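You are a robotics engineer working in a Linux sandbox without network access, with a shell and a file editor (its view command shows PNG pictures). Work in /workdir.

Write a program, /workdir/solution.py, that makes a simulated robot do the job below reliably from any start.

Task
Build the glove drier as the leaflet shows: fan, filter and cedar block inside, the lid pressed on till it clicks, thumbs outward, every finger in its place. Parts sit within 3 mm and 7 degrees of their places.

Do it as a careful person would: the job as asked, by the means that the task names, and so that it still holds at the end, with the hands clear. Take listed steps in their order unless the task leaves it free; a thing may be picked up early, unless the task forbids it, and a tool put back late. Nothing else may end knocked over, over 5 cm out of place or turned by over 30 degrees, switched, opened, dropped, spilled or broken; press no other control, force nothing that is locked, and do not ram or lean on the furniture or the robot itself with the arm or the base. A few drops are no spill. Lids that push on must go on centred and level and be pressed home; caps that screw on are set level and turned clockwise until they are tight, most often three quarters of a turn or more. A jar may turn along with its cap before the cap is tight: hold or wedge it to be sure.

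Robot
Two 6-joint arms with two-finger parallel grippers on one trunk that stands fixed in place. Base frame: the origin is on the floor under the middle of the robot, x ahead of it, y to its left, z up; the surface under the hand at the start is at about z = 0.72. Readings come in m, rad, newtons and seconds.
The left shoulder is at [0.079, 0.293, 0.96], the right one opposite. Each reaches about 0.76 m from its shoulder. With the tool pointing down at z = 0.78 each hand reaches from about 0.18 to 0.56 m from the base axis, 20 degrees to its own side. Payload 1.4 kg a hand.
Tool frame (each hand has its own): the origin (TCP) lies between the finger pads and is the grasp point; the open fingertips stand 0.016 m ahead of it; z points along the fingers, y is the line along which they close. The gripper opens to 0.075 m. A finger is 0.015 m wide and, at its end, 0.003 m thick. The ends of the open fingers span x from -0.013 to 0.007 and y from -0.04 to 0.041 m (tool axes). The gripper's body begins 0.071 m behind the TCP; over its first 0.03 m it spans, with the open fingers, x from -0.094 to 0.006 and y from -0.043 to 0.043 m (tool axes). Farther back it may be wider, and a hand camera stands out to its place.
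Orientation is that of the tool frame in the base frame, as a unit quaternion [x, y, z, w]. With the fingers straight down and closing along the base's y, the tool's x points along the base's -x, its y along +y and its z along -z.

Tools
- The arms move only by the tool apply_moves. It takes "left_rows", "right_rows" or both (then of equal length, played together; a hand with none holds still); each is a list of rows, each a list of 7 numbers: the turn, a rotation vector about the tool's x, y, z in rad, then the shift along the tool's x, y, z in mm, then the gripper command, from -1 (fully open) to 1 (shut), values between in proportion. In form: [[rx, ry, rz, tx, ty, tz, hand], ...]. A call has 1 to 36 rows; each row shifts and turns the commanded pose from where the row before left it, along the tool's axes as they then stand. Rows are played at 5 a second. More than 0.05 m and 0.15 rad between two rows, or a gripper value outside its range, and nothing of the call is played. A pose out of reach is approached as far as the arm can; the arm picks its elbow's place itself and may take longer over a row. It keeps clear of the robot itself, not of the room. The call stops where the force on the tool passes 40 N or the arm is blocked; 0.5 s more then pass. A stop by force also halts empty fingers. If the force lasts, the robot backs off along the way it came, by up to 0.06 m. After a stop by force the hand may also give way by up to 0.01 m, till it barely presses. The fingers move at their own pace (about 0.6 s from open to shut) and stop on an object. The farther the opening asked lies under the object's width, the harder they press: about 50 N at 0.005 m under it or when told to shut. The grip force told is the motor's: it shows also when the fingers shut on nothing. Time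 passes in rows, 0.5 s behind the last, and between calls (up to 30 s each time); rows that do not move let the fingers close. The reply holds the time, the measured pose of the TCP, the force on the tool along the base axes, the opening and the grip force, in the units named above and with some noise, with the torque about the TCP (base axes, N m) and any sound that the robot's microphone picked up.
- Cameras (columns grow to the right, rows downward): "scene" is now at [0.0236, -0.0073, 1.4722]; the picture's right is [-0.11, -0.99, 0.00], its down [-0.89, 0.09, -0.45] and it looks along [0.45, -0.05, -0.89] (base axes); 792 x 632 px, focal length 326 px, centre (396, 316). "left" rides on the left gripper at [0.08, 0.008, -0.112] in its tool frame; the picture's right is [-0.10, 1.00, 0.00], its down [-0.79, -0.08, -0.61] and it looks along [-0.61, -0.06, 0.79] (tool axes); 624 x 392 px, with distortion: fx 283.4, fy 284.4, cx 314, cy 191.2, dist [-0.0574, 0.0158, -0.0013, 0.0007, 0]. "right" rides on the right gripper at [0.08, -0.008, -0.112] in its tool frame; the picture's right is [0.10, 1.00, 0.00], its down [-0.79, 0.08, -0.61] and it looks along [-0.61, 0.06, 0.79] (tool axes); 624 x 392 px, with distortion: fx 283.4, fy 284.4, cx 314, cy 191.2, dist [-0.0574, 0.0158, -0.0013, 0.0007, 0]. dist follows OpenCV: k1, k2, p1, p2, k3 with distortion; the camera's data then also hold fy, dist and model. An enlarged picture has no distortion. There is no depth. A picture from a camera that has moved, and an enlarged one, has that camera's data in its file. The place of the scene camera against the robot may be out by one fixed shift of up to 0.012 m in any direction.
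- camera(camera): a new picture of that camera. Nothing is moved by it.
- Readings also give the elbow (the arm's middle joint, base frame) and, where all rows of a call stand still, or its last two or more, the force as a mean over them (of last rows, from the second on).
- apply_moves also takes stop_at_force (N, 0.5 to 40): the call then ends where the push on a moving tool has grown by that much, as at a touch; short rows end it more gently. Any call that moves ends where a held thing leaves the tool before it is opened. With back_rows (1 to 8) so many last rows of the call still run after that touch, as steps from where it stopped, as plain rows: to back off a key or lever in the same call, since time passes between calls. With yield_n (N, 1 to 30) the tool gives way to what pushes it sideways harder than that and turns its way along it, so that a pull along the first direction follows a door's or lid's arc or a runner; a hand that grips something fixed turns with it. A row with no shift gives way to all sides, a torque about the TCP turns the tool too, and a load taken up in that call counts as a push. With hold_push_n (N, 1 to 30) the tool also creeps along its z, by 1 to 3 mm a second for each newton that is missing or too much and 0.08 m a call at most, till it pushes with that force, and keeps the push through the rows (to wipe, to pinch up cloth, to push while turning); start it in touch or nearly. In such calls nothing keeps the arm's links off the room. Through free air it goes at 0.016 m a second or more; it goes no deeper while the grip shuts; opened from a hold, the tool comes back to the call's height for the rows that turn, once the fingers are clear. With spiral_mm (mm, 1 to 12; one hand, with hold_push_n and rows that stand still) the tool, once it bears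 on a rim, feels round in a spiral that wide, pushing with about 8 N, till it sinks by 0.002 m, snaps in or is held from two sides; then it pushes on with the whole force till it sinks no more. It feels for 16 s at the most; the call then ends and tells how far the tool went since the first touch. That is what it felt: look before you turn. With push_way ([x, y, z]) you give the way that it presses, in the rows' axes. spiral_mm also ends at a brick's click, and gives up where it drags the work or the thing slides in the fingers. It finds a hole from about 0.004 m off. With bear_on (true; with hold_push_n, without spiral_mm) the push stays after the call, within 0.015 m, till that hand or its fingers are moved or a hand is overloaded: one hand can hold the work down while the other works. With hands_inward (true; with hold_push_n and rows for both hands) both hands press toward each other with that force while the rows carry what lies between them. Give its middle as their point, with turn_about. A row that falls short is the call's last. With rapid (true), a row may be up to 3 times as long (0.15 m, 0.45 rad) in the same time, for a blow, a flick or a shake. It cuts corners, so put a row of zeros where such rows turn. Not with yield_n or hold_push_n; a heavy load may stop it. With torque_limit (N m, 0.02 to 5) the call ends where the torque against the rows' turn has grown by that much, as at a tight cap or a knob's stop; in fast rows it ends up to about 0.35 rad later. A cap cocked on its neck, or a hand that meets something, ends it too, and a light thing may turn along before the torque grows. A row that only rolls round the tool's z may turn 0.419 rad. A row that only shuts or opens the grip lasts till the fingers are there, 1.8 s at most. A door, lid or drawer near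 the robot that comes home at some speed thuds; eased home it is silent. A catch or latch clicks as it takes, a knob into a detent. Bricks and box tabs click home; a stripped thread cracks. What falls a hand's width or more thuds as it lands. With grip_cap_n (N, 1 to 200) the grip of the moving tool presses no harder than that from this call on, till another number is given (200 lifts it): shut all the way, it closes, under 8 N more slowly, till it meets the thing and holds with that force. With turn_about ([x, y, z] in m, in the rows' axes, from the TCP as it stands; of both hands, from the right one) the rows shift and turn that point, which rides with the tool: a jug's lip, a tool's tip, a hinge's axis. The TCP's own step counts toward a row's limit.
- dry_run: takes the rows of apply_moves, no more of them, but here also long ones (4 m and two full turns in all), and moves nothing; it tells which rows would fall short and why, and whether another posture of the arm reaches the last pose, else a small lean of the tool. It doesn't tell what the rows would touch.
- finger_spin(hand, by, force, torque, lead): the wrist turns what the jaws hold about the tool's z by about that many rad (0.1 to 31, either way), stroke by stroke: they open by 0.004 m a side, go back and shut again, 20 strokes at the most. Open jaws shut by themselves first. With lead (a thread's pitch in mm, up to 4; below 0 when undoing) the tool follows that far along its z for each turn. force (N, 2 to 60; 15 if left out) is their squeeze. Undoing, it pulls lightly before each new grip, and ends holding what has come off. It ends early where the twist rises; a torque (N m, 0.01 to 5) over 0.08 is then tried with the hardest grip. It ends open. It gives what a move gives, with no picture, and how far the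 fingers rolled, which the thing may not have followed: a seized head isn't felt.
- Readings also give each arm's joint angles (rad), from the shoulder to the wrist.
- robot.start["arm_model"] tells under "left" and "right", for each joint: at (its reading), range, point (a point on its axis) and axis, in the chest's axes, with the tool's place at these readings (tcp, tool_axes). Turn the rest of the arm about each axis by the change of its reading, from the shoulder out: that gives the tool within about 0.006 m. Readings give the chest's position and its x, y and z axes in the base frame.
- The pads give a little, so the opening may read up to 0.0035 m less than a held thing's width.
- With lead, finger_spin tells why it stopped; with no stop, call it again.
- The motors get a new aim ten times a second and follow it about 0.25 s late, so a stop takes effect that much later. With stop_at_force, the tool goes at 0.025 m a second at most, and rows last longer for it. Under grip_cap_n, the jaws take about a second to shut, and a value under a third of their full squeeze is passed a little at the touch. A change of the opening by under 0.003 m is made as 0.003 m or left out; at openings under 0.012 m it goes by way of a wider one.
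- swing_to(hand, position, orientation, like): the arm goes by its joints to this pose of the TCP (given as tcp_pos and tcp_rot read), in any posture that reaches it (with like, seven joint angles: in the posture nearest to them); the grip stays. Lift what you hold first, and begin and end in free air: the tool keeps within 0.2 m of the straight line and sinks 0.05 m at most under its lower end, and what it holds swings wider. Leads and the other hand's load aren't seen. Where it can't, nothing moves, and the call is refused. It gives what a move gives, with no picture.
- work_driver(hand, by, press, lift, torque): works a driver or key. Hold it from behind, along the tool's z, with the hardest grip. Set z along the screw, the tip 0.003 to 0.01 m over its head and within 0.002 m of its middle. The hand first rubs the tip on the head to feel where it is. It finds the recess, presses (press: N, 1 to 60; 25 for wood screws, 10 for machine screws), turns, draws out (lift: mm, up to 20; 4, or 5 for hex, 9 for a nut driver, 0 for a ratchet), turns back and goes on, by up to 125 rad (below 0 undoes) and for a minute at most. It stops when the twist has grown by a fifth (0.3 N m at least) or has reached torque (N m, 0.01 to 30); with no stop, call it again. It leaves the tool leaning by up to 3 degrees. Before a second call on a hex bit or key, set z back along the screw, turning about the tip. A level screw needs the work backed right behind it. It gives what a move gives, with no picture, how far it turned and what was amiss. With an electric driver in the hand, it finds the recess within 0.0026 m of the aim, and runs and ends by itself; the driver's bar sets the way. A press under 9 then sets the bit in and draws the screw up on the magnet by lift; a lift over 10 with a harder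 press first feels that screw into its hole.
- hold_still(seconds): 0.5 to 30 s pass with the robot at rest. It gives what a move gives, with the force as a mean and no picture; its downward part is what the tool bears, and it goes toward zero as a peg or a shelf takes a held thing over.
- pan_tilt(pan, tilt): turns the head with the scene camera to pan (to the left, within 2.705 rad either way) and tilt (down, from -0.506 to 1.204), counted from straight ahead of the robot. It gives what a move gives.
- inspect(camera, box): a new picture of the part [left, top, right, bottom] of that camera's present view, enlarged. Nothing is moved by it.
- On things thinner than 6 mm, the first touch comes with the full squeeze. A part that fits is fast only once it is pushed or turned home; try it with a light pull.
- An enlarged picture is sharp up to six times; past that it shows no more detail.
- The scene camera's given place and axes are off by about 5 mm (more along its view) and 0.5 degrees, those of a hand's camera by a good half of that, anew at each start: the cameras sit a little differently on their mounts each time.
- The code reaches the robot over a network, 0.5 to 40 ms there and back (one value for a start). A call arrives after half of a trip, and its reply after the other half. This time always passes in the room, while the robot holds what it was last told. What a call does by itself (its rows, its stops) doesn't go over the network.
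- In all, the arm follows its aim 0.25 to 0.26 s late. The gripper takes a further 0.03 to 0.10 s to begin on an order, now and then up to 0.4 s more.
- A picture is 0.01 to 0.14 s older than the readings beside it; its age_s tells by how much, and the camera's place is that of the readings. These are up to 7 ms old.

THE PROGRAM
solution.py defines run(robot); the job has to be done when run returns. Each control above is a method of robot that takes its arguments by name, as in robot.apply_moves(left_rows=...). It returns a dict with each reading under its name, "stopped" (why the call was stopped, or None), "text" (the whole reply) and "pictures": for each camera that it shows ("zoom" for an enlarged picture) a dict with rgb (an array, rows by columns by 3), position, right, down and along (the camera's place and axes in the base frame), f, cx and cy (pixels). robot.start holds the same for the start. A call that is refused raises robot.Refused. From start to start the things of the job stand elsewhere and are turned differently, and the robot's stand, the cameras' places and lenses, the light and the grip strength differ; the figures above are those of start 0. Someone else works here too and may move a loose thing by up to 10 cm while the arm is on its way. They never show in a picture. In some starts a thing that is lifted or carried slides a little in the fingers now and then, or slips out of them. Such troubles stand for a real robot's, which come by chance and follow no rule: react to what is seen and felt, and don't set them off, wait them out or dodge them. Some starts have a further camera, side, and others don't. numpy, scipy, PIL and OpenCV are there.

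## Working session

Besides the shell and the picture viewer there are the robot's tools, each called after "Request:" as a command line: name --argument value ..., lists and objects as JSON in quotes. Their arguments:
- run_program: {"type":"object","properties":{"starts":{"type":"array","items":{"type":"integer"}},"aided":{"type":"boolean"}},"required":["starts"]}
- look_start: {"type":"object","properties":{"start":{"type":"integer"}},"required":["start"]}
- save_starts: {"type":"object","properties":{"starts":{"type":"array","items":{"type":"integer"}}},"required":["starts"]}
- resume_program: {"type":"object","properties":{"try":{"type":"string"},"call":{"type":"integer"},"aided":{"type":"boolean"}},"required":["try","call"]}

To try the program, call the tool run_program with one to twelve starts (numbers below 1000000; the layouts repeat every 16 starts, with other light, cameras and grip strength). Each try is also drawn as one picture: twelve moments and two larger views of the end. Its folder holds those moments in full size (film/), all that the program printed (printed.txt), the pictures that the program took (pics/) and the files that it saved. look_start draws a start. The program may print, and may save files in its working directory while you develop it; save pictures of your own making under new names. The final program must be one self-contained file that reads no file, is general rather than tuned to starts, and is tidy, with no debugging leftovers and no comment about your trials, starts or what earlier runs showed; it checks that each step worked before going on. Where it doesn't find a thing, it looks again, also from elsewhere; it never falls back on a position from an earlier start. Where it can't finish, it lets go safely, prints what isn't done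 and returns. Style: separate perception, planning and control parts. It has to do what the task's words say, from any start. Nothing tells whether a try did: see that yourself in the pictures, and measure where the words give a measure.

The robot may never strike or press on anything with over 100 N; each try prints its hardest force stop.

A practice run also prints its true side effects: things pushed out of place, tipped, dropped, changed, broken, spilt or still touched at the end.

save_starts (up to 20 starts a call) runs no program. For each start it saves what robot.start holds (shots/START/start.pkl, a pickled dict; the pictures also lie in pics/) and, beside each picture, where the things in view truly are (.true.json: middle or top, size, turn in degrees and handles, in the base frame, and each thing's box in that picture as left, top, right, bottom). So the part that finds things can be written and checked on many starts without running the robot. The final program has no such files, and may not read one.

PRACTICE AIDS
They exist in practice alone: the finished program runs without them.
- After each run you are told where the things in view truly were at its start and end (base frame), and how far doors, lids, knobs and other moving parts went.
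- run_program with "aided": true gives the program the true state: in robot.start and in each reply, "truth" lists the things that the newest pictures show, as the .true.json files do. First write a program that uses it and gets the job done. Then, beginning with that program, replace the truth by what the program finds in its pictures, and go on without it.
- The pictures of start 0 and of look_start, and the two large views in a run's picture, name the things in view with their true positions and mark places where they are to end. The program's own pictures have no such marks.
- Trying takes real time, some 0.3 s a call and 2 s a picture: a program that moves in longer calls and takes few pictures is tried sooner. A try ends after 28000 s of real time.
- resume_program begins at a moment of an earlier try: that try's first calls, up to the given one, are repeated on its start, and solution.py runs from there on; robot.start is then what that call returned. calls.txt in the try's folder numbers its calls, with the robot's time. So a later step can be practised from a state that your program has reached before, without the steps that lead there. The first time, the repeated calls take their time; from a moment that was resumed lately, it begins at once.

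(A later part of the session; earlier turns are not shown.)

```bash
cd /workdir; cat src/g_control.py; cat /tmp/t3.py; cat dev/mk.sh dev/build.sh; ls runs/043_start5014 runs/039_start130
```

```text
# ======================================================================================
# Control: an arm with soft joints
# ======================================================================================

class Arm:
    """One arm: its readings, its commanded posture and the frames that ride on its tool.

    Each joint is a spring toward the commanded angle and comes to rest short of it by its friction,
    so the command is kept ahead by that much, and by what it takes to exert a wanted force.
    """

    STIFFNESS = np.array([78, 78, 82, 11, 11, 11.])
    FRICTION = np.array([6, 5, 9, 10.5, 9, 10]) * 1e-3
    FRICTION_PER_NM = np.array([0, 2.6, 1, 5, 5, 0]) * 1e-3
    SHOULDER = 1

    def __init__(self, robot, name):
        self.robot, self.name, self.side = robot, name, SIDES[name]
        self.q = self._posture(robot.start)
        self.aim, self.bias, self.roughness = self.q, np.zeros(6), np.ones(6)
        self.model = Calibration(self.side, self.q)
        self.tool = Frame()
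        self.eye = Frame(inv(tool_pose(self.q, self.side)) @ View.mount(robot.start["pictures"][name]), self.tool)
        self.fingers = [Frame(None, self.tool, shape, "finger") for shape in FINGERS]
        self.body = Frame(None, self.tool, GRIPPER, "gripper")
        self.limbs = [Frame(None, None, shape) for shape in LIMBS.values()] + [Frame(None, self.eye, CAMERA)]
        self.opening, self.held, self.heard, self.failures = OPEN, None, "", []
        self._take(robot.start)

    @property
    def rest(self):
        """A posture beside the trunk that leaves the whole table in the scene camera's view."""
        return np.array([.3 * self.side, -.1, 1.6, 1.45, np.pi / 2, .3 * self.side])

    @property
    def parked(self):
        return np.abs(self.q - self.rest).max() < .1

    def hand(self):
        return self.fingers + [self.body]

    def load(self):
        """Points over what the hand holds, in the tool's axes."""
        return self.held and carry(self.held.local, self.held.shape.skin(7 * MM))

    def grasp(self):
        """How the hand now holds its part."""
        return Grasp(inv(self.held.local), self.width + MM, 0.)

    def _as_told(self, q):
        """Joint angles in this program's sense from the robot's, or the other way round."""
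        return q * [-1, 1, 1, 1, -1, -1] + [0, 0, 0, 0, np.pi, 0] if self.side > 0 else q

    def _posture(self, reply):
        """The joint angles, sharpened by the finer reading of the tool's pose."""
        q = self._as_told(np.delete(np.array(reply[self.name + "_joint angles"], float), 2))
        T, R = tool_pose(q, self.side), Rotation.from_quat(reply[self.name + "_tcp_rot"]).as_matrix()
        miss = np.r_[reply[self.name + "_tcp_pos"] - T[:3, 3], rotvec(R @ T[:3, :3].T)]
        weight = np.r_[[6.] * 3, [.6] * 3]
        J = jacobian(q, self.side) * weight[:, None]
        return q + np.linalg.solve(J.T @ J + np.eye(6), J.T @ (miss * weight))

    def _take(self, reply):
        self.reply, self.q, self.width = reply, self._posture(reply), reply[self.name + "_width"]
        self.heard += str(reply.get("heard") or "")
        self.model.advance(self.q)
        frames = self.model.frames(self.q)
        self.tool.T = frames[-1]
        for limb, link in zip(self.limbs, LIMBS):
            limb.T = frames[link]
        for side, finger in zip((1, -1), self.fingers):
            finger.local = shift(0, side * self.width / 2, 0)

    def _row(self, step=np.zeros(6)):
        return [*map(float, step[3:]), *map(float, step[:3] / MM), float(1 - 2 * self.opening / OPEN)]

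    def _move(self, rows, **options):
        try:
            self._take(self.robot.apply_moves(**{self.name + "_rows": rows}, **options))
        except self.robot.Refused as refusal:
            self.take_up_command()
            raise Trouble(f"the {self.name} arm refuses to move: {refusal}")

    def allows(self, postures, opening):
        """Whether the robot would let the arm go through these postures without meeting its own body.

        It judges by the fingers as they stand, so an empty hand first takes on the opening in question.
        """
        if not self.held and abs(self.width - opening) > 3 * MM:
            self.set_grip(opening)
        poses = tool_pose(np.vstack([self.aim, postures]), self.side)
        try:
            text = self.robot.dry_run(**{self.name + "_rows": [self._row(twist(*pair)) for pair in zip(poses, poses[1:])]})["text"]
        except self.robot.Refused:
            return True
        return "would meet" not in text or (len(postures) == 1 and "another posture" in text)

    def play(self, aims, goal=None, **options):
        """Command the postures, one a row; tells whether all were played. To be held up just short of the goal is no harm."""
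        rows, poses = [], tool_pose(np.vstack([self.aim, aims]), self.side)
        for A, B in zip(poses, poses[1:]):
            step = twist(A, B)
            parts = int(max(norm(step[:3]) / .048, norm(step[3:]) / .145)) + 1
            between = [blend(A, B, k / parts) for k in range(parts + 1)]
            rows += [self._row(step) for step in map(twist, between, between[1:])]
        for first in range(0, len(rows), 36):
            self._move(rows[first:first + 36], **options)
            stopped = self.reply["stopped"]
            if stopped or "out of reach" in self.reply["text"]:
                self.take_up_command()
                short = twist(*tool_pose(np.array([self.q, aims[-1] if goal is None else goal]), self.side))
                if norm(short[:3]) > 15 * MM or norm(short[3:]) > 10 * DEG or (stopped and "blocked" not in stopped):
                    raise Trouble(f"the {self.name} arm was stopped: {stopped or 'out of reach'}")
                return False
        self.aim = aims[-1]
        return True

    def take_up_command(self):
        """Command the present posture outright, so that the command is known again."""
        T = tool_pose(self.q, self.side)
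        self.aim = self.q
        try:
            self._take(self.robot.swing_to(hand=self.name, position=T[:3, 3].tolist(),
                                           orientation=Rotation.from_matrix(T[:3, :3]).as_quat().tolist(),
                                           like=np.insert(self._as_told(self.q), 2, 0).tolist()))
        except self.robot.Refused as refusal:
            note(f"the {self.name} arm keeps its old command: {refusal}")

    def _reachable(self, aim):
        return np.clip(aim, JOINT_RANGE[:, 0] + [0, 0, .3, 0, .1, 0] + .005, JOINT_RANGE[:, 1] - .005)

    def friction(self, q, torques=0.):
        """How far each joint's command has to lead it, while it exerts these torques."""
        load = np.abs(torques - gravity_torques(q, self.side))
        return self.roughness * (self.FRICTION + self.FRICTION_PER_NM * load)

    @property
    def lead(self):
        return self.aim - self.q - self.bias

    def follow(self, path, free=True):
        """Go along postures, one a row, leading each joint by its friction in the way that it turns."""
        steps = np.diff(np.vstack([self.q, path]), axis=0)
        lead, aims, before = self.lead, [], self.q
        for q, step, coming, friction in zip(path, steps, np.vstack([steps[1:], np.zeros(6)]), self.friction(path)):
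            lead = np.clip(lead + 14 * step, -friction, friction)
            aims.append(self._reachable(q + self.bias + lead + coming * [0, 0, 0, .4, .4, .4]))
        for q in path[:-2]:
            self.model.advance(q)
        free &= self.play(np.array(aims + aims[-1:]), path[-1])
        way = np.sign(steps[-3:].sum(0))
        slid = ((self.q - before) * way > .01) & (lead * way > .95 * friction) & free
        surprise = np.where(slid, np.clip(self.lead - way * friction, -.01, .01), 0)
        self.bias = self.bias + .15 * surprise
        self.roughness = np.clip(self.roughness + .08 * surprise * way / friction, .4, 3)

    def nudge(self, step):
        """Turn joints by a little each. The others are left slack; one that is stuck is urged on harder."""
        way = np.sign(step)
        lead = np.maximum(np.abs(step) + .85 * self.friction(self.q), self.lead * way + .002)
        self.play(self._reachable(self.q + self.bias + way * lead)[None])

    def posture_for(self, tool):
        q = self.model.readings(tool)
        if np.any(joint_room(q) < -.02):
            raise Trouble(f"the {self.name} arm can't reach")
        return q

    def travel(self, q, obstacles):
        """Go to a posture by a way that is clear. A stop of the other arm resets a parked one's command, too."""
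        if self.parked:
            self.take_up_command()
        self.follow(plan_path(self, q, obstacles, max(self.opening, self.width), self.load()))

    def glide(self, tool, pace=8 * MM, free=True):
        """Move the tool in a straight line, by `pace` a row."""
        step = twist(self.tool.T, tool)
        count = int(max(norm(step[:3]), norm(step[3:]) * .15) / pace) + 2
        shares = np.sin(np.linspace(0, np.pi / 2, count + 1)[1:]) * .5 + np.linspace(0, 1, count + 1)[1:] * .5
        self.follow(self.posture_for(np.array([twisted(self.tool.T, step * share) for share in shares])), free)

    def _motions(self, point):
        """Shift of a point that rides on the tool, and the tool's turn, for each joint."""
        J = jacobian(self.q, self.side)
        J[:3] += np.cross(J[3:].T, self.tool.T[:3, :3] @ point).T
        return J

    def settle(self, tool, point, within, angle, above=0., height=1.5 * MM, tries=8):
        """Stand so that `lower` by `above` brings a point riding on the tool to where that pose would put it.

        The wrist's joints make the finer steps, so the others are moved only where they have to be.
        """
        for attempt in range(tries + 1):
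            J = self._motions(point)
            slant = J[:, self.SHOULDER] / J[2, self.SHOULDER]
            miss = np.r_[carry(tool, point) - carry(self.tool.T, point), rotvec(tool[:3, :3] @ self.tool.T[:3, :3].T)]
            weigh = np.eye(6)
            weigh[:2, 2] = -slant[:2]
            weigh /= np.r_[within, within, height, angle, angle, angle][:, None]
            miss, J = weigh @ (miss + slant * above), weigh @ J
            if max(norm(miss[:2]), *np.abs(miss[2:])) < 1 or attempt == tries:
                return attempt < tries
            stress = np.array([3, 3, 1, 1, 1, 1.])[:, None]
            for joints in ([3, 4, 5], [1, 3, 4, 5], [0, 3, 4, 5], [0, 1, 3, 4, 5], list(range(6))):
                step = np.zeros(6)
                step[joints] = np.linalg.lstsq(J[:, joints] * stress, miss * stress[:, 0], rcond=1e-3)[0]
                if np.abs(miss - J @ step).max() < .85:
                    break
            self.nudge(step * (np.abs(J * step).max(0) > .45))

    def lower(self, by, rows=3):
        """Sink by the shoulder joint alone, so that the way is exact however unevenly the joint slides."""
        step = np.zeros(6)
        step[self.SHOULDER] = -by / jacobian(self.q, self.side)[2, self.SHOULDER]
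        start = self.q + self.bias + np.sign(step) * self.friction(self.q)
        self.play(self._reachable(np.linspace(start, start + step, rows + 1)[1:]))

    def rock(self, axis, point, angle, middle):
        """Turn to and fro by an angle either side of `middle`, keeping up what the tool presses with.

        The axis is one of the room's and goes through a point riding on the tool.
        """
        step = np.linalg.solve(self._motions(point), np.r_[0, 0, 0, axis])
        swing = step * angle + np.sign(step * angle) * self.friction(self.q) * [0, 0, 0, 0, 0, 1]
        shares = np.array([.4, .7, 1, .6, .2, -.2, -.6, -1, -.6, -.2, 0, .1])
        self.play(self._reachable(self.aim + step * middle + np.outer(shares, swing)))

    def back_away(self):
        """Draw the empty hand back, unless it is parked."""
        for way in () if self.parked else (0, 1):
            tool = backed_off(self.tool.T, way, 40 * MM)
            if joint_room(self.model.readings(tool)) > 0:
                return self.glide(tool)

    def bear(self, force, at, most=.095):
        """In contact, exert as much of a force at a point of the room as a command at most so far off can bring about."""
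        torques = jacobian(self.q, self.side).T @ np.r_[force, np.cross(at - self.tool.T[:3, 3], force)]
        bend = torques / self.STIFFNESS
        bend *= min(most / norm(jacobian(self.q, self.side)[:3] @ bend), 1)
        self.play(np.linspace(self.aim, self._reachable(self.q + self.bias + bend), 6)[1:])

    def push(self, way, force, rows, **options):
        """Creep along a way of the room till the tool pushes with a force, and let off again."""
        self._move([self._row()] * rows, hold_push_n=float(force), push_way=(way @ self.tool.T[:3, :3]).tolist(), **options)
        self.take_up_command()

    def set_grip(self, opening, squeeze=200):
        """Open or shut the fingers and wait for them."""
        self.opening = opening
        self.play(np.array([self.aim] * 2), grip_cap_n=squeeze)
        for _ in range(4):
            before = self.width
            if abs(self.width - opening) < 1.5 * MM:
                break
            self.play(np.array([self.aim]))
            if abs(self.width - before) < .3 * MM:
                break

    def picture(self, points=None):
        """The hand camera's whole view, or an enlarged part of it that holds the points."""
        whole = self.robot.start["pictures"][self.name]
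        view = View.of(whole, self.eye)
        box = [0, 0, *view.size] if points is None else view.box_round(points, 14, 5)
        return View.of(self.robot.inspect(camera=self.name, box=[int(v) for v in box])["pictures"]["zoom"], self.eye)
import sys; sys.path.insert(0,'/workdir/dev')
from shim import *
import mosaic,io,pickletools
def last_truth(run):
    f=sorted(glob.glob(f'runs/{run}/lk/*.pkl'))[-1]; h=io.BytesIO(open(f,'rb').read())
    for op in pickletools.genops(h): pass
    return pickle.load(h)[1]
def final(run):
    b=restore(None,f'/workdir/runs/{run}/ck_18.pkl'); o=b.place.overview
    im=mosaic.join(mosaic.groups_of(run)[-1])[...,::-1].copy(); assert im.shape==o.view.image.shape,(im.shape,o.view.image.shape)
    s=Survey(b.world,View(im,o.view.f,o.view.centre,o.view.frame),o.hands)
    holders=[seat for seat in dict.fromkeys(step.holder for step in b.steps) if seat.part]
    s.relocate(b.foundation.part,holders); return b,s
if __name__=='__main__':
  for run in sys.argv[1:]:
    if not os.path.exists(f'runs/{run}/ck_18.pkl'): continue
    b,s=final(run); tru=last_truth(run); base=[t for t in tru if 'base' in t['name']]; out=[]
    for seat in b.steps:
        if seat.kind is THUMB:
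            d=(inv(seat.ideal)@seat.T); e=carry(seat.T,THUMB.shape.centre)-carry(seat.ideal,THUMB.shape.centre)
            txt=f'{seat.name[0]} est{r1(e)} yaw {yaw_of(d)/DEG:+.1f}'
            if base:
                B0=base[0]; R=rot(Z*(B0['yaw']+90)*DEG); sg=1 if 'left' in seat.name else -1; nom=np.array(B0['centre'])+R@(0,sg*.1362,.13)
                th=[t for t in tru if 'thumb' in t['name'] and norm(t['centre']-nom)<.01]; pa=[t for t in tru if 'palm' in t['name'] and norm(t['centre']-nom)<.07]
                txt+=f" true{r1(th[0]['centre']-nom) if th else ''} {(pa[0]['yaw']-B0['yaw']+90)%180-90 if pa else ''}"
            out.append(txt)
    print(run[4:],' | '.join(out),flush=True)
#!/bin/bash
# dev solution: mk.sh "resume=...,stop=..."
printf "import sys; sys.path.insert(0,'/workdir/dev')\nfrom shim import *\ndef run(robot): main(robot,$1)\n" > /workdir/solution.py
#!/bin/bash
# single-file build -> $1 (default /workdir/solution.py)
cd /workdir; python3 - "${1:-/workdir/solution.py}" <<'P'
import glob,sys
s='\n\n'.join(open(f).read().rstrip('\n')+'\n' for f in sorted(glob.glob('src/*.py')))
open(sys.argv[1],'w').write(s); compile(s,'solution','exec')
P
runs/039_start130:
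calls.txt
ck.txt
ck_0.pkl
ck_1.pkl
ck_10.pkl
ck_11.pkl
ck_12.pkl
ck_13.pkl
ck_14.pkl
ck_15.pkl
ck_16.pkl
ck_17.pkl
ck_18.pkl
ck_2.pkl
ck_3.pkl
ck_4.pkl
ck_5.pkl
ck_6.pkl
ck_7.pkl
ck_8.pkl
ck_9.pkl
film
film.png
joints.txt
lk
log.pkl
log.txt
ov
pics
printed.txt
solution.py

runs/043_start5014:
calls.txt
film
film.png
pics
printed.txt
solution.py
```

```bash
cd /workdir; cat dev/shim.py; cat src/e3_looks.py; sed -n 1,330p src/f_planning.py
```

```text
# dev harness: logging, overlay pictures, checkpoints
import sys; sys.path.insert(0,'/workdir/dev')
import dv,os,traceback
from dv import *
LOG=open('log.txt','a',buffering=1) if '/runs/' in os.getcwd() else sys.stdout; RB=[None]
def log(*a): print(*a,file=LOG)
def clock(): return RB[0].last.get('clock',0)
def note2(*a): log(f'!! t={clock():.0f}',*a)
dv.note=note2
TK={'glove drier lid':LID,'glove drier base':BASE,'fan wheel':FAN,'air filter':FILTER,'cedar block':CEDAR,'wrist tube':WRIST_TUBE,'drier palm':PALM,'little finger tube':LITTLE,'medium finger tube':MEDIUM,'long finger tube':LONG,'thumb tube':THUMB}
ORIG={}; PICS=[]; N=[0]; CUR=[None]
def wrap(owner,name):
    def deco(f):
        old=getattr(owner,name); ORIG.setdefault((owner,name),old); setattr(owner,name,lambda *a,**k:f(old,*a,**k))
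    return deco
def r1(v,k=1000): return '['+' '.join(f'{x*k:.1f}' for x in np.atleast_1d(v))+']'
@wrap(Arm,'picture')
def _(old,*a): v=old(*a); PICS.append(v); return v
@wrap(Head,'picture')
def _(old,*a): v=old(*a); PICS.append(v); return v
def vs_truth(p):
    tru=RB[0].last.get('truth'); c=[t for t in tru or [] if TK.get(t['name']) is getattr(p,'kind',0)]
    if not c: return ''
    t=min(c,key=lambda t:norm(t['centre']-p.middle))
    return f"e-t{r1(p.middle-t['centre'])} y{t.get('yaw')} t{t.get('tilt',0)}" if norm(t['centre']-p.middle)<.05 else ''
def state():
    f=CUR[0]
    if f is None or f.arm.held is not f.part: return ''
    D=inv(f.T)@f.part.T@inv(f.visit.symmetry); return f"p{r1(D[:3,3])} r{r1(rotvec(D[:3,:3]),1/DEG)}"
@wrap(dv,'look')
def _(old,world,arm,focus=None,priors=(),head=None,unheeded=None):
    PICS.clear(); T0=arm.tool.T; p=priors[0].frame if priors else None; L0=p and p.local
    os.makedirs('lk',exist_ok=True); c0=sum(bool(l[2].get('pictures')) for l in RB[0].log); dump((world,arm,focus,priors,head,CUR[0] and CUR[0].part is p and getattr(CUR[0],'seat',None)),RB[0],f'lk/{N[0]+1:03d}.pkl',light=True)
    r=old(world,arm,focus,priors,head,unheeded); N[0]+=1
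    pickle.dump(([(c0+k,v.f,v.centre) for k,v in enumerate(PICS)],RB[0].last.get('truth'),sys._getframe(2).f_code.co_qualname,sys._getframe(3).f_code.co_qualname),open(f'lk/{N[0]:03d}.pkl','ab'))
    os.makedirs('ov',exist_ok=True); tr=[world.mat]+world.parts
    ims=[draw(v,tr,world.bodies()+arm.hand()+arm.limbs,most=160) for v in PICS]; show(sheet([cv2.resize(i,None,fx=388/i.shape[0],fy=388/i.shape[0],interpolation=cv2.INTER_AREA) for i in ims],3),f'ov/{N[0]:03d}.jpg')
    a=np.array(list(r.values())); d=twist(T0,arm.tool.T)
    log(f'   [{N[0]}] tool {norm(d[:3])*1e3:.1f}/{norm(d[3:])/DEG:.1f} ag {a[:,0]@a[:,1]/a[:,1].sum():.2f}',*([f'{r[p][0]:.2f}/{r[p][1]:.0f} d {norm(twist(L0,p.local)[:3])*1e3:.1f}/{norm(twist(L0,p.local)[3:])/DEG:.1f}',state(),vs_truth(p)] if p else []))
    return r
@wrap(Placing,'approach')
def _(old,s): CUR[0]=s; return old(s)
@wrap(Arm,'push')
def _(old,s,way,force,rows,**k):
    before=state(); n=len(RB[0].log); r=old(s,way,force,rows,**k); rep=RB[0].log[n][2]
    log('  ','spiral' if k else 'push',force,before,'->',state(),rep[s.name+'_wrist_force'],s.heard,(rep['stopped'] or '')[:50] if k and 'sank' not in (rep['stopped'] or '') else ''); return r
@wrap(Builder,'choose')
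def _(old,s,seat):
    t=time.process_time(); part,leg=old(s,seat); g=leg[0].grasp.T
    log(f'== {seat.name} t={clock():.0f} {part.name}@{r1(part.middle)} {leg[0].arm.name} z{r1(g[:3,2],1)} y{r1(g[:3,1],1)}','PINCH' if leg[2] is None else 'SHOVE'+r1(leg[1][:3,3]-part.T[:3,3]) if not leg[0].grasp.width else '' if leg[1] is None else 'STOP'+r1(leg[1][:3,3])+r1(leg[1][2,:3],1),f'cpu {time.process_time()-t:.0f}'); return part,leg
@wrap(Fitting,'check')
def _(old,s):
    T=s.seat.T
    try: old(s)
    finally: log('   seated',r1(np.array(s.seat.misfit(s.part))*[1,1,1e-3/DEG]))
@wrap(Workplace,'_look_closer')
def _(old,s,spot,seats,instead):
    if clock()>LIMIT[0]: raise Done()
    known=list(s.world.parts); r=old(s,spot,seats,instead); new=[p for p in s.world.parts if p not in known]
    log('  closer',r1(spot),*[p.name for p in instead],'->',*[f'{p.name}{"?"*int(p.doubtful)} {p.merit:.2f} {r1(p.middle)} tilt {np.arccos(p.T[2,2])/DEG:.0f} {vs_truth(p)}' for p in new])
    show(draw(r.view,s.world.parts,s.world.bodies(),most=160),f'ov/{N[0]:03d}c.jpg'); return r
@wrap(Survey,'confirms')
def _(old,s,part,earlier):
    r=old(s,part,earlier); ra,se=s.rate(part)
    if not r or (ra<.5 and se>.3): log('  confirms',part.name,r,round(ra,2),round(se,2))
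    return r
@wrap(Builder,'take_stock')
def _(old,s):
    CUR[0]=None; k=len(s.steps)-len(s.left_to_do())
    if k!=getattr(s,'ck',-1): s.ck=k; checkpoint(s,RB[0],k)
    if k>=STOP[0] or clock()>LIMIT[0]: raise Done()
    try: old(s)
    finally:
        o=s.place.overview; px=o.view.project(carry(s.world.mat.T,box((-.3,.26),.62,(0,0)))); lo=np.maximum(px.min(0),0).astype(int); hi=px.max(0).astype(int)
        show(draw(o.view,s.world.parts,s.world.bodies(),gamma=1,most=100)[lo[1]:hi[1],lo[0]:hi[0]],f'ov/{N[0]:03d}s.jpg')
@wrap(Builder,'free_hands')
def _(old,s):
    TROUBLES[0]-=1
    if sys.exc_info()[0] not in (None,Trouble): log('Error',traceback.format_exc())
    if TROUBLES[0]<0: raise Done()
    old(s)
LIMIT=[9e9]; STOP=[99]; TROUBLES=[99]
class Done(BaseException): pass
@wrap(Workplace,'_find')
def _(old,s,survey,seats,**k):
    if KEEP[0] and s.missing(): os.makedirs('ov',exist_ok=True); dump((survey,s.missing(),seats,k,RB[0].last.get('truth')),RB[0],f'ov/{N[0]:03d}{"c" if survey.witness else "s"}.pkl')
    known=list(s.world.parts); miss=s.missing(); old(s,survey,seats,**k)
    if miss and not survey.witness:
        b=s.world.all_of(BASE)[0]; tru=RB[0].last.get('truth') or []; tb=[t for t in tru if TK.get(t['name']) is BASE]; off=(b.middle-tb[0]['centre'])*[1,1,0] if tb else 0
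        for t in tru:
            if TK.get(t['name']) in miss and not any(p.kind is TK[t['name']] and norm(p.middle-t['centre']-off)<.012 for p in known): log('  TRUE',t['name'],r1(t['centre']+off),'rel',r1(t['centre']+off-b.T[:3,3]),'tilt',t.get('tilt',0))
        log('  over',*[f'{p.name} {p.merit:.2f} {r1(p.middle)} tilt {np.arccos(p.T[2,2])/DEG:.0f}' for p in s.world.parts if p not in known])
KEEP=[0]
def checkpoint(b,rb,tag):
    dump((b,rb.first,rb.offset+len(rb.log)-1),rb,f'ck_{tag}.pkl')
    print(tag,rb.offset+len(rb.log)-1,file=open('ck.txt','a'))
def dump(x,rb,name,light=False):
    class P(pickle.Pickler):
        def persistent_id(s,o):
            if o is rb: return 'robot'
            if isinstance(o,type) and o.__name__=='Refused': return 'g:Trouble'
            if o is plan_pinch or o is plan_shove: return 'g:'+o.__name__
            if isinstance(o,View): o._blurred={}
            if isinstance(o,Survey): o._maps={}
            if light and (isinstance(o,np.ndarray) and o.dtype==np.uint8 and o.ndim==3 or isinstance(o,(Survey,Workplace))): return 'robot'
            if light and isinstance(o,Shape): o._skins={} if o.reach>.3 else o._skins
            if isinstance(o,(Kind,Shape)):
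                for k,v in vars(dv).items():
                    if v is o: return 'g:'+k
                    if isinstance(v,Kind) and v.shape is o: return 's:'+k
    with open(name,'wb') as f: P(f).dump(x)
def load(path,rb=None):
    class U(pickle.Unpickler):
        def persistent_load(s,p): return rb if p=='robot' else getattr(dv,p[2:]) if p[0]=='g' else getattr(dv,p[2:]).shape
    f=open(path,'rb'); x=U(f).load(); REST[0]=f; return x
REST=[None]
Survey.change=None; Survey.stood=[]; Survey._maps={}; Part.merit=0; Part.floor=None; Part.rivals=[]; Workplace.complete=None; Grasp.rough=False; Workplace.vanished=[]; Part.origin=None
def restore(rb,path):
    b,first,call=load(path,rb)
    for x in b.steps: x.__dict__.setdefault('presses',0); x.__dict__.setdefault('clicked',False)
    for x in b.arms: x.heard=''
    b.errands=9; b.__dict__.setdefault('rescues',[plan_shove,plan_pinch])
    if rb: rb.start=rb.first=first; rb.offset=call
    return b
def main(robot,resume=None,stop=99,troubles=99,then=None,limit=2400,keep=0,drops=0,first=0):
    if drops: import inject; inject.arm(drops,first,robot)
    LIMIT[0]=limit; KEEP[0]=keep
    rb=RB[0]=B.Rec(robot); rb.first=robot.start; rb.offset=0; STOP[0]=stop; TROUBLES[0]=troubles; t=time.time()
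    try:
        if resume:
            b=restore(rb,'/workdir/runs/'+resume); os.makedirs('ov',exist_ok=True)
            then(b) if then else b.carry_on()
        else: dv.run(rb)
    except Done: pass
    except Exception: log(traceback.format_exc()); print(traceback.format_exc()[-500:])
    log(f'END t={clock():.0f} real {time.time()-t:.0f} cpu {time.process_time():.0f}',{k:(n,round(x)) for k,(n,x) in B.TIMES.items()}); rb.save()
JL=[None]
def jlog(*a):
    if LOG is not sys.stdout:
        JL[0]=JL[0] or open('joints.txt','a',buffering=1); print(*a,file=JL[0])
def ri(v,k=1000): return ' '.join(f'{x*k:4.0f}' for x in v)
@wrap(Arm,'nudge')
def _(old,s,step):
    q=s.q; old(s,step); jlog(f'{clock():.0f} step',ri(step),'|lead',ri(s.aim-q-s.bias),'|went',ri(s.q-q))
@wrap(Arm,'settle')
def _(old,s,tool,point,*a,**k):
    m=lambda:ri(carry(s.tool.T,point)-carry(tool,point))+f' {norm(twist(tool,s.tool.T)[3:])/DEG:.1f}'
    m0=m(); n=len(RB[0].log); r=old(s,tool,point,*a,**k); jlog(f'{clock():.0f} SETTLE {s.name[0]} {int(r)} n {len(RB[0].log)-n} q2 {s.q[2]:.2f} from',m0,'to',m(),'fr',ri(s.friction(s.q)),'bias',ri(s.bias)); return r
@wrap(Arm,'bear')
def _(old,s,*a):
    old(s,*a); log('   bear',state(),s.reply[s.name+'_wrist_force'],s.reply[s.name+'_moment'],s.reply.get('heard') or '')
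# ======================================================================================
# Perception: looking through a hand's camera
# ======================================================================================

def locate_eye(arm, views):
    """Find where the camera sits on the gripper, from views of the fingers with their openings."""
    sights = []
    for view, width in views:
        fingers = [Frame(shift(0, side * width / 2, 0), arm.tool, shape) for side, shape in zip((1, -1), FINGERS)]
        sights.append((view, fingers, fingers + [arm.body]))
    prior = Prior(arm.eye, 3 * MM, .004, arm.tool.T[:3, :3])
    search(sights, prior, grid((7 * MM, .7 * MM), (7 * MM, .7 * MM), (6 * MM, 1.5 * MM), 0, 0, 0), 1.5)
    fit(sights, [prior], (5, 3, 2, 1.5))


def in_hand_prior(arm, loose=1.):
    """The held part can slide along the pads and turn between them more easily than it can do anything else."""
    place, angle = np.array([1.5 * loose, min(.7 * loose, 1), 1.5 * loose]), np.array([min(loose, 2), 2.5 * loose, min(loose, 2)])
    return Prior(arm.held, place * MM, angle * DEG, arm.tool.T[:3, :3], inv(arm.held.local)[:3, 3])


def seated_prior(seat):
    """The base may slide, and what is built on it may rock a little in its seat."""
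    if seat.holder is None:
        return Prior(seat.part, (MM, MM, .1 * MM), (.02 * DEG, .02 * DEG, .4 * DEG))
    prior = Prior(seat.part, .4 * MM, (.1 if seat.kind.large else 1) * DEG, pivot=np.zeros(3))
    prior.mean = seat.local @ prior.handle
    return prior


def drier_priors(seat):
    """For the part in a seat and those under it."""
    return [seated_prior(seat)] + (drier_priors(seat.holder) if seat.holder else [])


def refind_load(arm, sights, others, leeway):
    """Search for the held part in the fingers, where it may have slid or turned, unless it is about where it was.

    The less `leeway` it is thought to have had since it was last seen, the better another pose has to fit.
    """
    part, before, toll = arm.held, arm.held.local, .07 * 1.5 * MM / leeway
    sights, downhill, found = [(view, [part], scene) for view, _, scene in sights], unit(-arm.tool.T[2, :3] * [1, 0, 1]), []

    def attempt(start, toll, reach=0., swing=0.):
        part.local = start
        prior = in_hand_prior(arm, max(reach / (2 * MM), 2 if toll else 1))
        if reach:
            search(sights[::2], prior, grid((reach, 1.5 * MM), 0, (reach, 1.5 * MM), 0, (swing, 3 * DEG), 0), 2.5)
        fit(sights, [prior], (6, 3, 1.5), 120)
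        part.keep_spin(before)
        seen, sought = support(sights)
        pinched = part.shape.distance(carry(inv(part.local), box(3 * MM, 0, (-5 * MM, 13 * MM)))).min() < 3 * MM
        if not found or pinched and others.gaps(carry(arm.tool.T, arm.load())[None], 0., 0.)[0] > -3 * MM:
            found.append((seen / max(sought, .8 * found[0][2] if found else 1) - toll, part.local if toll else before, sought))
        return max(found, key=lambda entry: entry[0])[:2]

    merit, best = attempt(before, 0)
    for slide in np.r_[-9:-4:4.5, 4.5:32:4.5] * MM if merit < .9 - 2 * toll else ():
        merit, best = attempt(shift(*downhill * slide) @ before, toll + abs(slide))
    for reach, swing, enough in ((12 * MM, 15 * DEG, .8), (24 * MM, 48 * DEG, .65)):
        if merit < enough:
            merit, best = attempt(best, toll + 3 * reach, reach, swing)
    part.local = best


def check_ends(part, sights):
    """Turn a finger tube end for end if that fits the pictures clearly better."""
    before, sights = part.local, [(view, [part], scene) for view, _, scene in sights]
    seen, sought = support(sights)
    if seen < .85 * sought:
        part.T = part.turned_over(Y)
        prior, turned = Prior(part, (MM, MM, 12 * MM), 1.5 * DEG, part.T[:3, :3]), part.local
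        search(sights, prior, grid(0, 0, (.02, .001), 0, 0, 0), 1.5)
        fit(sights, [prior], (4, 2.5, 1.3), 120)
        part.keep_spin(turned)
        seen_then, sought_then = support(sights)
        if seen_then / max(sought_then, .8 * sought) < max(seen / sought + .08, .55):
            part.local = before


def look(world, arm, focus=None, priors=(), head=None, unheeded=None):
    """Fit the tool's pose, and the frames of the priors, to new pictures, and teach the arm's calibration.

    The points of `focus` are also seen enlarged, by the hand's camera and by the `head`. The edges of the `unheeded`
    part and of all in it are left out. Gives, for each other body, the share of its edges that were found and their number.
    """
    free, wide = [prior.frame for prior in priors], arm.picture()
    scene = world.bodies() + arm.hand()
    traced = [world.mat] + [part for part in world.parts if part in free or not (part.doubtful or part.hangs_from(unheeded))]
    sights, priors = [(wide, traced, scene)], list(priors)
    if focus is not None:
        sights.append((arm.picture(focus), traced, scene))
    if head:
        sights.append((head.picture(focus), traced, scene + arm.limbs))
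        priors.append(Prior(sights[-1][0].frame, .8 * MM, .02 * DEG))
    if arm.held in free:
        load = priors[free.index(arm.held)]
        refind_load(arm, sights, Obstacles(world.in_the_way(but=arm.held)), load.sigma[0])
        load.mean = arm.held.local @ load.handle
    spins = {part: part.local for part in free if part in world.parts}
    tool = Prior.from_covariance(arm.tool, arm.model.covariance())
< truncated lines 253-338 >
...d back along the fingers (way 0) or straight up (way 1)."""
    T = tool.copy()
    T[..., :3, 3] += (Z if way else -tool[..., :3, 2]) * distance
    return T


def likeness(tools, other):
    """1 for poses that are the same as another, falling to 0 at about 40 mm or 30 degrees from it."""
    return np.maximum(1 - norm(tools[..., :3, 3] - other[:3, 3]) / .04 - norm(norm(tools[..., :3, :3] - other[:3, :3])) / .8, 0)


def near_trunk(arm, q):
    """Whether, at any of these postures, the robot may refuse to bring its hand so close to itself."""
    return q[:, 2].max() > 2.3 or Obstacles([Frame(shape=TRUNK)]).arm_gaps(arm, q, OPEN, .1).min() < 40 * MM


def posture_costs(arm, q, care):
    """For postures (2, n, 6) at work and lifted: a joint near its end, a stretched or folded elbow and a reach across cost more."""
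    room, stretch = joint_room(q).min(0), np.maximum(1.5 - q[..., 2].min(0), 0)
    cost = 2 * (np.maximum(.3 - room, 0) / .25) ** 2 + care * (stretch / .4) ** 2 + 2 * np.maximum(q[0, ..., 2] - 2.3, 0)
    return np.where(room > .05, cost + (np.maximum(-q[0, ..., 0] * arm.side - .9, 0) / .2) ** 2, np.inf)


class Visit:
    """How an arm holds a part at one place, and how it comes and goes there with open fingers.

    The tool comes in turned from the grasp by `skew`, and the part is left to settle between the shutting
    fingers. The `blockers` are loose parts that have to be taken out of its way first.
    """

    STAND_OFF = 45 * MM

    def __init__(self, arm, symmetry, grasp, opening, way, skew=np.eye(4), blockers=()):
        self.arm, self.symmetry, self.grasp, self.opening, self.way = arm, symmetry, grasp, opening, way
        self.skew, self.blockers, self.allowed = skew, blockers, False


class Station:
    """A pose at which a part is taken up or set down, with a cost for each arm, symmetry and grasp.

    The costs start from the postures and from what has failed before; `examine` adds what the obstacles have to say.
    """

    SKEWS = [(0, 0), (10, 0), (-10, 0), (0, 14), (0, -14), (12, 15), (12, -15), (-12, 15), (-12, -15)]

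    def __init__(self, planner, T, rise, push=0., toll=0., askew=False, easy_lean=50 * DEG, on_peg=False):
        self.kind, self.grasps, self.arms, self.obstacles = planner.kind, planner.grasps, planner.arms, planner.obstacles
        self.T, self.rise, self.visits, self.movable, self.symmetries = T, rise, {}, planner.movable, planner.symmetries
        self.itself, self.on_peg = Obstacles([Frame(T, None, self.kind.shape)]), on_peg
        angles = np.array(self.SKEWS if askew else self.SKEWS[:1]) * DEG
        self.skews = np.array([shift(0, 0, 8 * MM) @ pose(rot([x, 0, z])) @ shift(0, 0, -8 * MM) for x, z in angles])
        tools = (T @ self.symmetries)[:, None, None] @ planner.holds @ self.skews[:, None]
        self.tools = tools.reshape(-1, len(self.grasps), 4, 4)
        lean = np.arccos(np.clip(-self.tools[..., 2, 2], -1, 1))
        lever = norm((self.tools[..., :3, 3] - self.tools[..., :3, :3] @ (.044, 0, .22) - T[:3, 3])[..., :2])
        cost = (lean / easy_lean) ** 2 + (lever / .1) ** 2 * push / 28 + toll + [grasp.cost / 2 for grasp in self.grasps]
        cost += np.tile(norm(angles) / (4 * DEG), len(self.symmetries))[:, None] * (1 + planner.widths / .1)
        clear = self._roughly_clear(planner)
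        self.costs = np.full((len(self.arms), *cost.shape), np.inf)
        for costs, arm in zip(self.costs, self.arms):
            costs[clear] = cost[clear] + self._reach_costs(arm, self.tools[clear], 1 if push else .5)
        self.best = self.costs.min(1)

    def _roughly_clear(self, planner):
        """At which of the tool's poses the outermost points of the hand meet nothing."""
        hand = self.tools @ HAND_EXTREMES.T + self.tools[..., 1:2] * np.outer(planner.widths / 2, EXTREME_RIDES)[:, None]
        hand = hand[..., :3, :].swapaxes(-1, -2)
        clear = hand[..., 2].min(-1) > planner.world.mat.T[2, 3] - MAT_THICKNESS
        if clear.any():
            clear[clear] = self.obstacles.gaps(hand[clear], HAND_BERTH[EXTREMES], MM) > 0
        return clear

    def _reach_costs(self, arm, tools, care):
        q = np.array([arm.model.readings(backed_off(tools, 1, height)) for height in (0, self.rise)])
        return posture_costs(arm, q, care) + 1.5 * sum(likeness(tools, failed) for failed in arm.failures)

    def examine(self, a, g):
        """The visit for this arm and grasp; None if looking at it has changed its cost."""
        s = self.costs[a, :, g].argmin()
        if (a, s, g) not in self.visits:
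            self.costs[a, s, g] += self._find_visit(a, s, g)
        elif self._allowed(self.visits[a, s, g], self.tools[s, g]):
            return self.visits[a, s, g]
        else:
            self.costs[a, s, g] = np.inf
            self.costs[a] += .5 * likeness(self.tools, self.tools[s, g])
        self.best[a] = self.costs[a].min(0)
        return None

    def best_visit(self, most=np.inf):
        """The cheapest visit that stands examination, if that costs less than `most`."""
        while self.best.min() < most:
            visit = self.examine(*np.unravel_index(self.best.argmin(), self.best.shape))
            if visit:
                return visit
        return None

    def _find_visit(self, a, s, g):
        """Choose the way in and the opening of the fingers; gives the cost of the room and the view that they leave."""
        arm, grasp, tool = self.arms[a], self.grasps[g], self.tools[s, g]
        ample, least = 6 * MM, np.inf
        lifted = arm.model.readings(np.array([backed_off(tool, 1, self.rise * k) for k in (0, .5, 1)]))
        spare = self.obstacles.arm_gaps(arm, lifted, grasp.width, ample).min()
        for way, play in itertools.product((0, 1), (9 * MM, 5 * MM, 2.5 * MM)) if spare > 0 else ():
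            handicap, opening = .15 * way + (9 * MM - play) * 60, min(grasp.width + 2 * play, OPEN)
            if handicap >= least:
                continue
            q = arm.model.readings(np.array([backed_off(tool, way, Visit.STAND_OFF * k) for k in (0, .2, .45, .7, 1)]))
            if joint_room(q).min() > .03 and self.itself.arm_gaps(arm, q, opening, ample).min() > -1 * MM:
                gap = min(spare, self.obstacles.arm_gaps(arm, q, opening, ample).min())
                blockers = [part for part, bulk in self.movable.items()
                            if gap > 0 and bulk.arm_gaps(arm, np.r_[q, lifted], opening, ample).min() < MM]
                cost = handicap + 2 * (1 - gap / ample) ** 2 + 2 * REGRASP_TOLL * len(blockers)
                cost += self._blindness(arm, backed_off(tool, way, 28 * MM)) if gap > 0 else np.inf
                if cost < least:
                    least, (symmetry, skew) = cost, divmod(s, len(self.skews))
                    self.visits[a, s, g] = Visit(arm, self.symmetries[symmetry], grasp, opening, way, self.skews[skew], blockers)
        return least

    def _blindness(self, arm, tool):
        """A cost for other things hiding the part from the hand's camera, and for that looking too flat or too steeply."""
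        eye, shape = tool @ arm.eye.local, self.kind.shape
        targets = carry(self.T, shape.centre + box(1, 1, 1) * (shape.high - shape.low) * .35)
        rays = np.linspace(eye[:3, 3], targets, 30, axis=1)[:, 2:-2]
        hidden = (self.obstacles.gaps(rays, 0., MM) < 0).mean()
        slant, askance = angle_between(eye[:3, 2], -Z) / DEG, np.arccos(abs(eye[:3, 2] @ self.T[:3, 2])) / DEG
        flat = (max(slant - 50, 0) / 25) ** 2 + (max(slant - 70, 0) / 6) ** 2 * self.on_peg   # a pale peg is lost against the wall
        return 5 * hidden ** 3 + flat + (max(32 - askance, 0) / 30) ** 2 * self.kind.round

    def _allowed(self, visit, tool):
        """Ask the robot, once, whether it will come this close to its own body."""
        if not visit.allowed:
            arm, poses = visit.arm, [tool, backed_off(tool, visit.way, visit.STAND_OFF), backed_off(tool, 1, self.rise)]
            visit.allowed = all(arm.allows(nudged(arm, q, (-9 * MM, 0, -3 * MM))[None], visit.opening)
                                for q in arm.model.readings(np.array(poses)) if near_trunk(arm, q[None]))
        return visit.allowed


REGRASP_TOLL = 3.


def cheapest_chain(best, stopovers):
    """The cost and the links (station, hold, station) of the best way from station 0 to station 1.

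    `best` has the cost of each hold, that is of each arm with each grasp, at each station.
    """
    holding, sources, history, totals = best[0], np.zeros(best.shape[1], int), [], []
    for count in range(max(stopovers) + 1):
        arrival = holding + best
        history.append((sources, arrival.argmin(1)))
        totals.append(arrival[1].min() if count in stopovers else np.inf)
        departure = arrival.min(1)[:, None] + REGRASP_TOLL + best
        departure[:2] = np.inf
        holding, sources = departure.min(0), departure.argmin(0)
    links, station = [], 1
    for sources, holds in history[np.argmin(totals)::-1]:
        links.insert(0, (sources[holds[station]], holds[station], station))
        station = links[0][0]
    return min(totals), links


def cheapest_route(stations, stopovers, most=np.inf):
    """The cost and the first leg (visit, next station, visit there) of the best way from station 0 to station 1."""
    best, shape = np.array([station.best.ravel() for station in stations]), stations[0].best.shape
    while True:
        cost, links = cheapest_chain(best, stopovers)
        if cost >= most:
            return np.inf, None
        visits = []
        for source, hold, target in links:
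            for n in (source, target):
                visits.append(stations[n].examine(*np.unravel_index(hold, shape)))
                best[n] = stations[n].best.ravel()
        if all(visits):
            return cost, (visits[0], stations[links[0][2]], visits[1])


def free_spots(world, part, count=5, shun=()):
    """Places on the mat, well apart and away from the parts to `shun`, with the most room round them."""
    spots = carry(world.mat.T, grid((.16, .02), (.38, .02), 0, 0, 0, 0)[:, :3] + (-.06, 0, 0))
    spots = spots[np.abs(carry(inv(world.mat.T), spots)[:, 0] + .06) < .17 - part.shape.reach]
    spots = spots[spots[:, 0] > .28]
    things = [body for body in world.in_the_way(but=part) if body not in (world.mat, world.table)]
    room = Obstacles(things).gaps(spots[:, None] + np.outer([8, 50, 150], Z) * MM, 0., .12)
    fittings = np.vstack([s.corners for s in world.mat.shape.solids[2:]])
    room = np.minimum(room, norm(spots[:, None] - carry(world.mat.T, fittings)).min(1) + 15 * MM)
    room -= np.abs(spots[:, 0] - .33) * .1
    for other in shun:
        room[norm(spots - other.middle) < .19 + part.shape.reach] = 0
    chosen = []
    while len(chosen) < count and room.max() > min(part.shape.reach, 24 * MM):
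        chosen.append(spots[room.argmax()])
        room[norm(spots - chosen[-1]) < .09] = 0
    return chosen


class Planner:
    """Ways to move one part with some arms and grasps, counting on the `movable` parts being taken out of the way.

    A leg is (the visit that takes it up, the pose on the mat where it is set down or None for its seat, the visit there).
    `ghosts` are further bodies to keep clear of.
    """

    def __init__(self, world, part, arms, grasps, movable=(), ghosts=()):
        self.world, self.part, self.kind, self.arms, self.grasps = world, part, part.kind, arms, grasps
        self.holds, self.widths = np.array([grasp.T for grasp in grasps]), np.array([grasp.width for grasp in grasps])
        self.movable = {other: Obstacles([other]) for other in movable}
        self.symmetries = part.kind.symmetries[:1] if grasps[0].rough else part.kind.symmetries
        self.obstacles = Obstacles([body for body in world.in_the_way(but=part) if body not in movable] + list(ghosts))

    def start(self):
        return Station(self, self.part.T, 25 * MM, askew=self.grasps is self.kind.all_grasps)

    def _stopovers(self, shun=()):
        """Poses on the mat at which the part may be set down to be taken up another way."""
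        kind, stations = self.kind, []
        for spot, up in itertools.product(free_spots(self.world, self.part, shun=shun), kind.ups):
            upright = up[2] == 1
            for yaw in np.arange(0, 2 * np.pi / (len(kind.symmetries) if upright else 1), 30 * DEG):
                T = kind.resting(up, yaw, spot)
                skin = carry(moved(T, 3 * MM * Z), kind.shape.skin(5 * MM))
                if self.obstacles.gaps(skin[None], np.minimum(8 * MM, skin[:, 2] - spot[2] - MM), MM)[0] > 0:
                    stations.append(Station(self, T, 20 * MM, toll=0 if upright else 1))
        return stations

    def _goal(self, seat):
        easy_lean = (14 if self.kind is FILTER else 50) * DEG
        return Station(self, seat.T, self.kind.sinks + 15 * MM, self.kind.push, easy_lean=easy_lean, on_peg=self.kind in TUBES)

    def transfer(self, seat, shun=()):
        """The cost of getting the part into a seat, and the first leg of that.

        With parts to `shun`, the first leg only takes it to a place on the mat away from these.
        """
        ends = [self.start(), self._goal(seat)]
        cost, leg = (np.inf, None) if shun else cheapest_route(ends, [0], REGRASP_TOLL + 3)
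        if not leg and all(station.best_visit() for station in ends):
            cost, leg = cheapest_route(ends + self._stopovers(shun), range(bool(shun), 4))
        return cost, leg and (leg[0], None if leg[1] is ends[1] else leg[1].T, leg[2])

    def release(self, seat=None):
        """The rest of a leg for a part that is held: into the seat if that can be, else onto the mat."""
        visit = seat and self._goal(seat).best_visit(6)
        if visit:
            return None, visit
        back = [Station(self, self.part.origin, 20 * MM)] if self.kind.large and self.part.origin is not None else []
        stations = [station for station in self._stopovers() + back if station.best_visit(20)]
        if not stations:
            raise Trouble(f"there is nowhere to put the {self.part.name} as it is held")
        station = min(stations, key=lambda station: station.best.min())
        return station.T, station.best_visit()


def pinches(part):
    """Rough grasps from all round, wherever a part as it lies has two sides that face away from each other.

    The sides may stand at an angle to the pads; the part then turns as the fingers shut.
    """
    cell, pad, nearby, grasps = 1.5 * MM, np.ones((8, 10)), np.ones((5, 5)), []
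    skin, half = carry(part.T, part.shape.skin(cell)) - part.middle, int(part.shape.reach / cell) + 8
    for bearing, slant, lean in itertools.product(np.arange(0, 360, 15), (0, 12, -12), leans(60, 10)):
        R = rot(Z * bearing * DEG) @ rot(X * slant * DEG) @ rot(Y * lean * DEG) @ DOWNWARD
        points, sides = skin @ R, np.full((2, 2 * half, 2 * half), -1, np.float32)
        for side, sign in zip(sides, (1, -1)):
```

```bash
cd /workdir; grep -n "def relocate" -A42 src/e2_survey.py; timeout 500 python3 /tmp/t3.py $(cd runs; ls -d 039_*) 2>&1 | tail -20
```

```text
377:    def relocate(self, base, holders):
378-        """Find the drier again, with all that is built into it, if it has been shifted."""
379-        built, before, found = [part for part in self.world.parts if part.hangs_from(base)], base.T, []
380-        for seat in holders[1:]:   # what was seen rocking in its seat has settled since
381-            seat.part.T = seat.T
382-        coarse, fine = [(view, built, self.world.bodies() + self.hands) for view in (self.small, self.view)]
383-        for reach in (0, .02, .12):
384-            base.T = before
385-            prior = Prior(base, (.05, .05, 0), (0, 0, .3))
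386-            if reach:
387-                search([coarse], prior, grid((reach, .004), (reach, .004), 0, 0, 0, (.1 + 3 * reach, .03)))
388-                fit([coarse], [prior], (4, 3))
389-            fit([fine], [prior], (3, 2, 1.3), 120)
390-            shares, counts = np.array(Outline(*fine, 120).agreement()).T
391-            found.append((shares @ counts / max(counts.sum(), 1) - reach / 2, base.T))
392-            if shares @ counts > .55 * counts.sum():
393-                break
394-        share, base.T = max(found, key=lambda pair: pair[0])
395-        if share < .25:
396-            base.T = before
397-            raise Trouble("the drier can't be made out")
398-        fit([fine], [seated_prior(seat) for seat in holders], (4, 2.5, 1.3), 120)
start125 l est[0.1 0.5 -1.1] yaw -0.1 true[2.0 -0.2 0.0] 0.0 | r est[-2.4 0.8 -1.0] yaw -1.9 true -2.0
start126 l est[2.0 0.3 -1.2] yaw -2.0 true[1.0 -0.2 0.0] -2.0 | r est[-1.9 -0.2 -1.1] yaw -1.6 true -1.0
start127 l est[-0.4 -0.3 -0.6] yaw +1.2 true 1.0 | r est[1.3 0.8 -0.8] yaw -0.0 true[-1.0 1.2 0.0] 0.0
start128 l est[0.8 -0.9 -1.0] yaw +0.1 true[1.0 -1.2 0.0] 0.0 | r est[2.3 -0.3 -1.9] yaw +1.8 true 1.0
start129 l est[-0.9 0.9 -2.4] yaw +1.3 true[-1.0 -0.2 0.0] 1.0 | r est[-2.1 0.9 -0.8] yaw -1.6 true -2.0
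start130 l est[1.9 0.0 -2.0] yaw -1.5 true[2.0 -1.2 0.0] -1.0 | r est[0.2 -0.2 -1.5] yaw +0.5 true 0.0
start131 l est[0.6 -0.8 0.1] yaw +0.0 true[1.6 -0.2 0.0] 0.0 | r est[1.5 0.2 -0.6] yaw +0.7 true 1.0
start132 l est[-2.3 0.1 -1.6] yaw +2.1 true[-1.0 -0.2 0.0] 2.0 | r est[1.7 -0.7 -1.8] yaw +1.8 true 2.0
start133 l est[0.1 0.5 -0.5] yaw -0.4 true[1.0 0.8 0.0] -1.0 | r est[-1.4 0.2 -1.8] yaw -1.1 true -1.0
start135 l est[2.3 -0.1 -0.8] yaw -1.3 true -1.0 | r est[-1.9 0.4 -0.6] yaw -2.1 true[-3.0 1.2 0.0] -2.0
```

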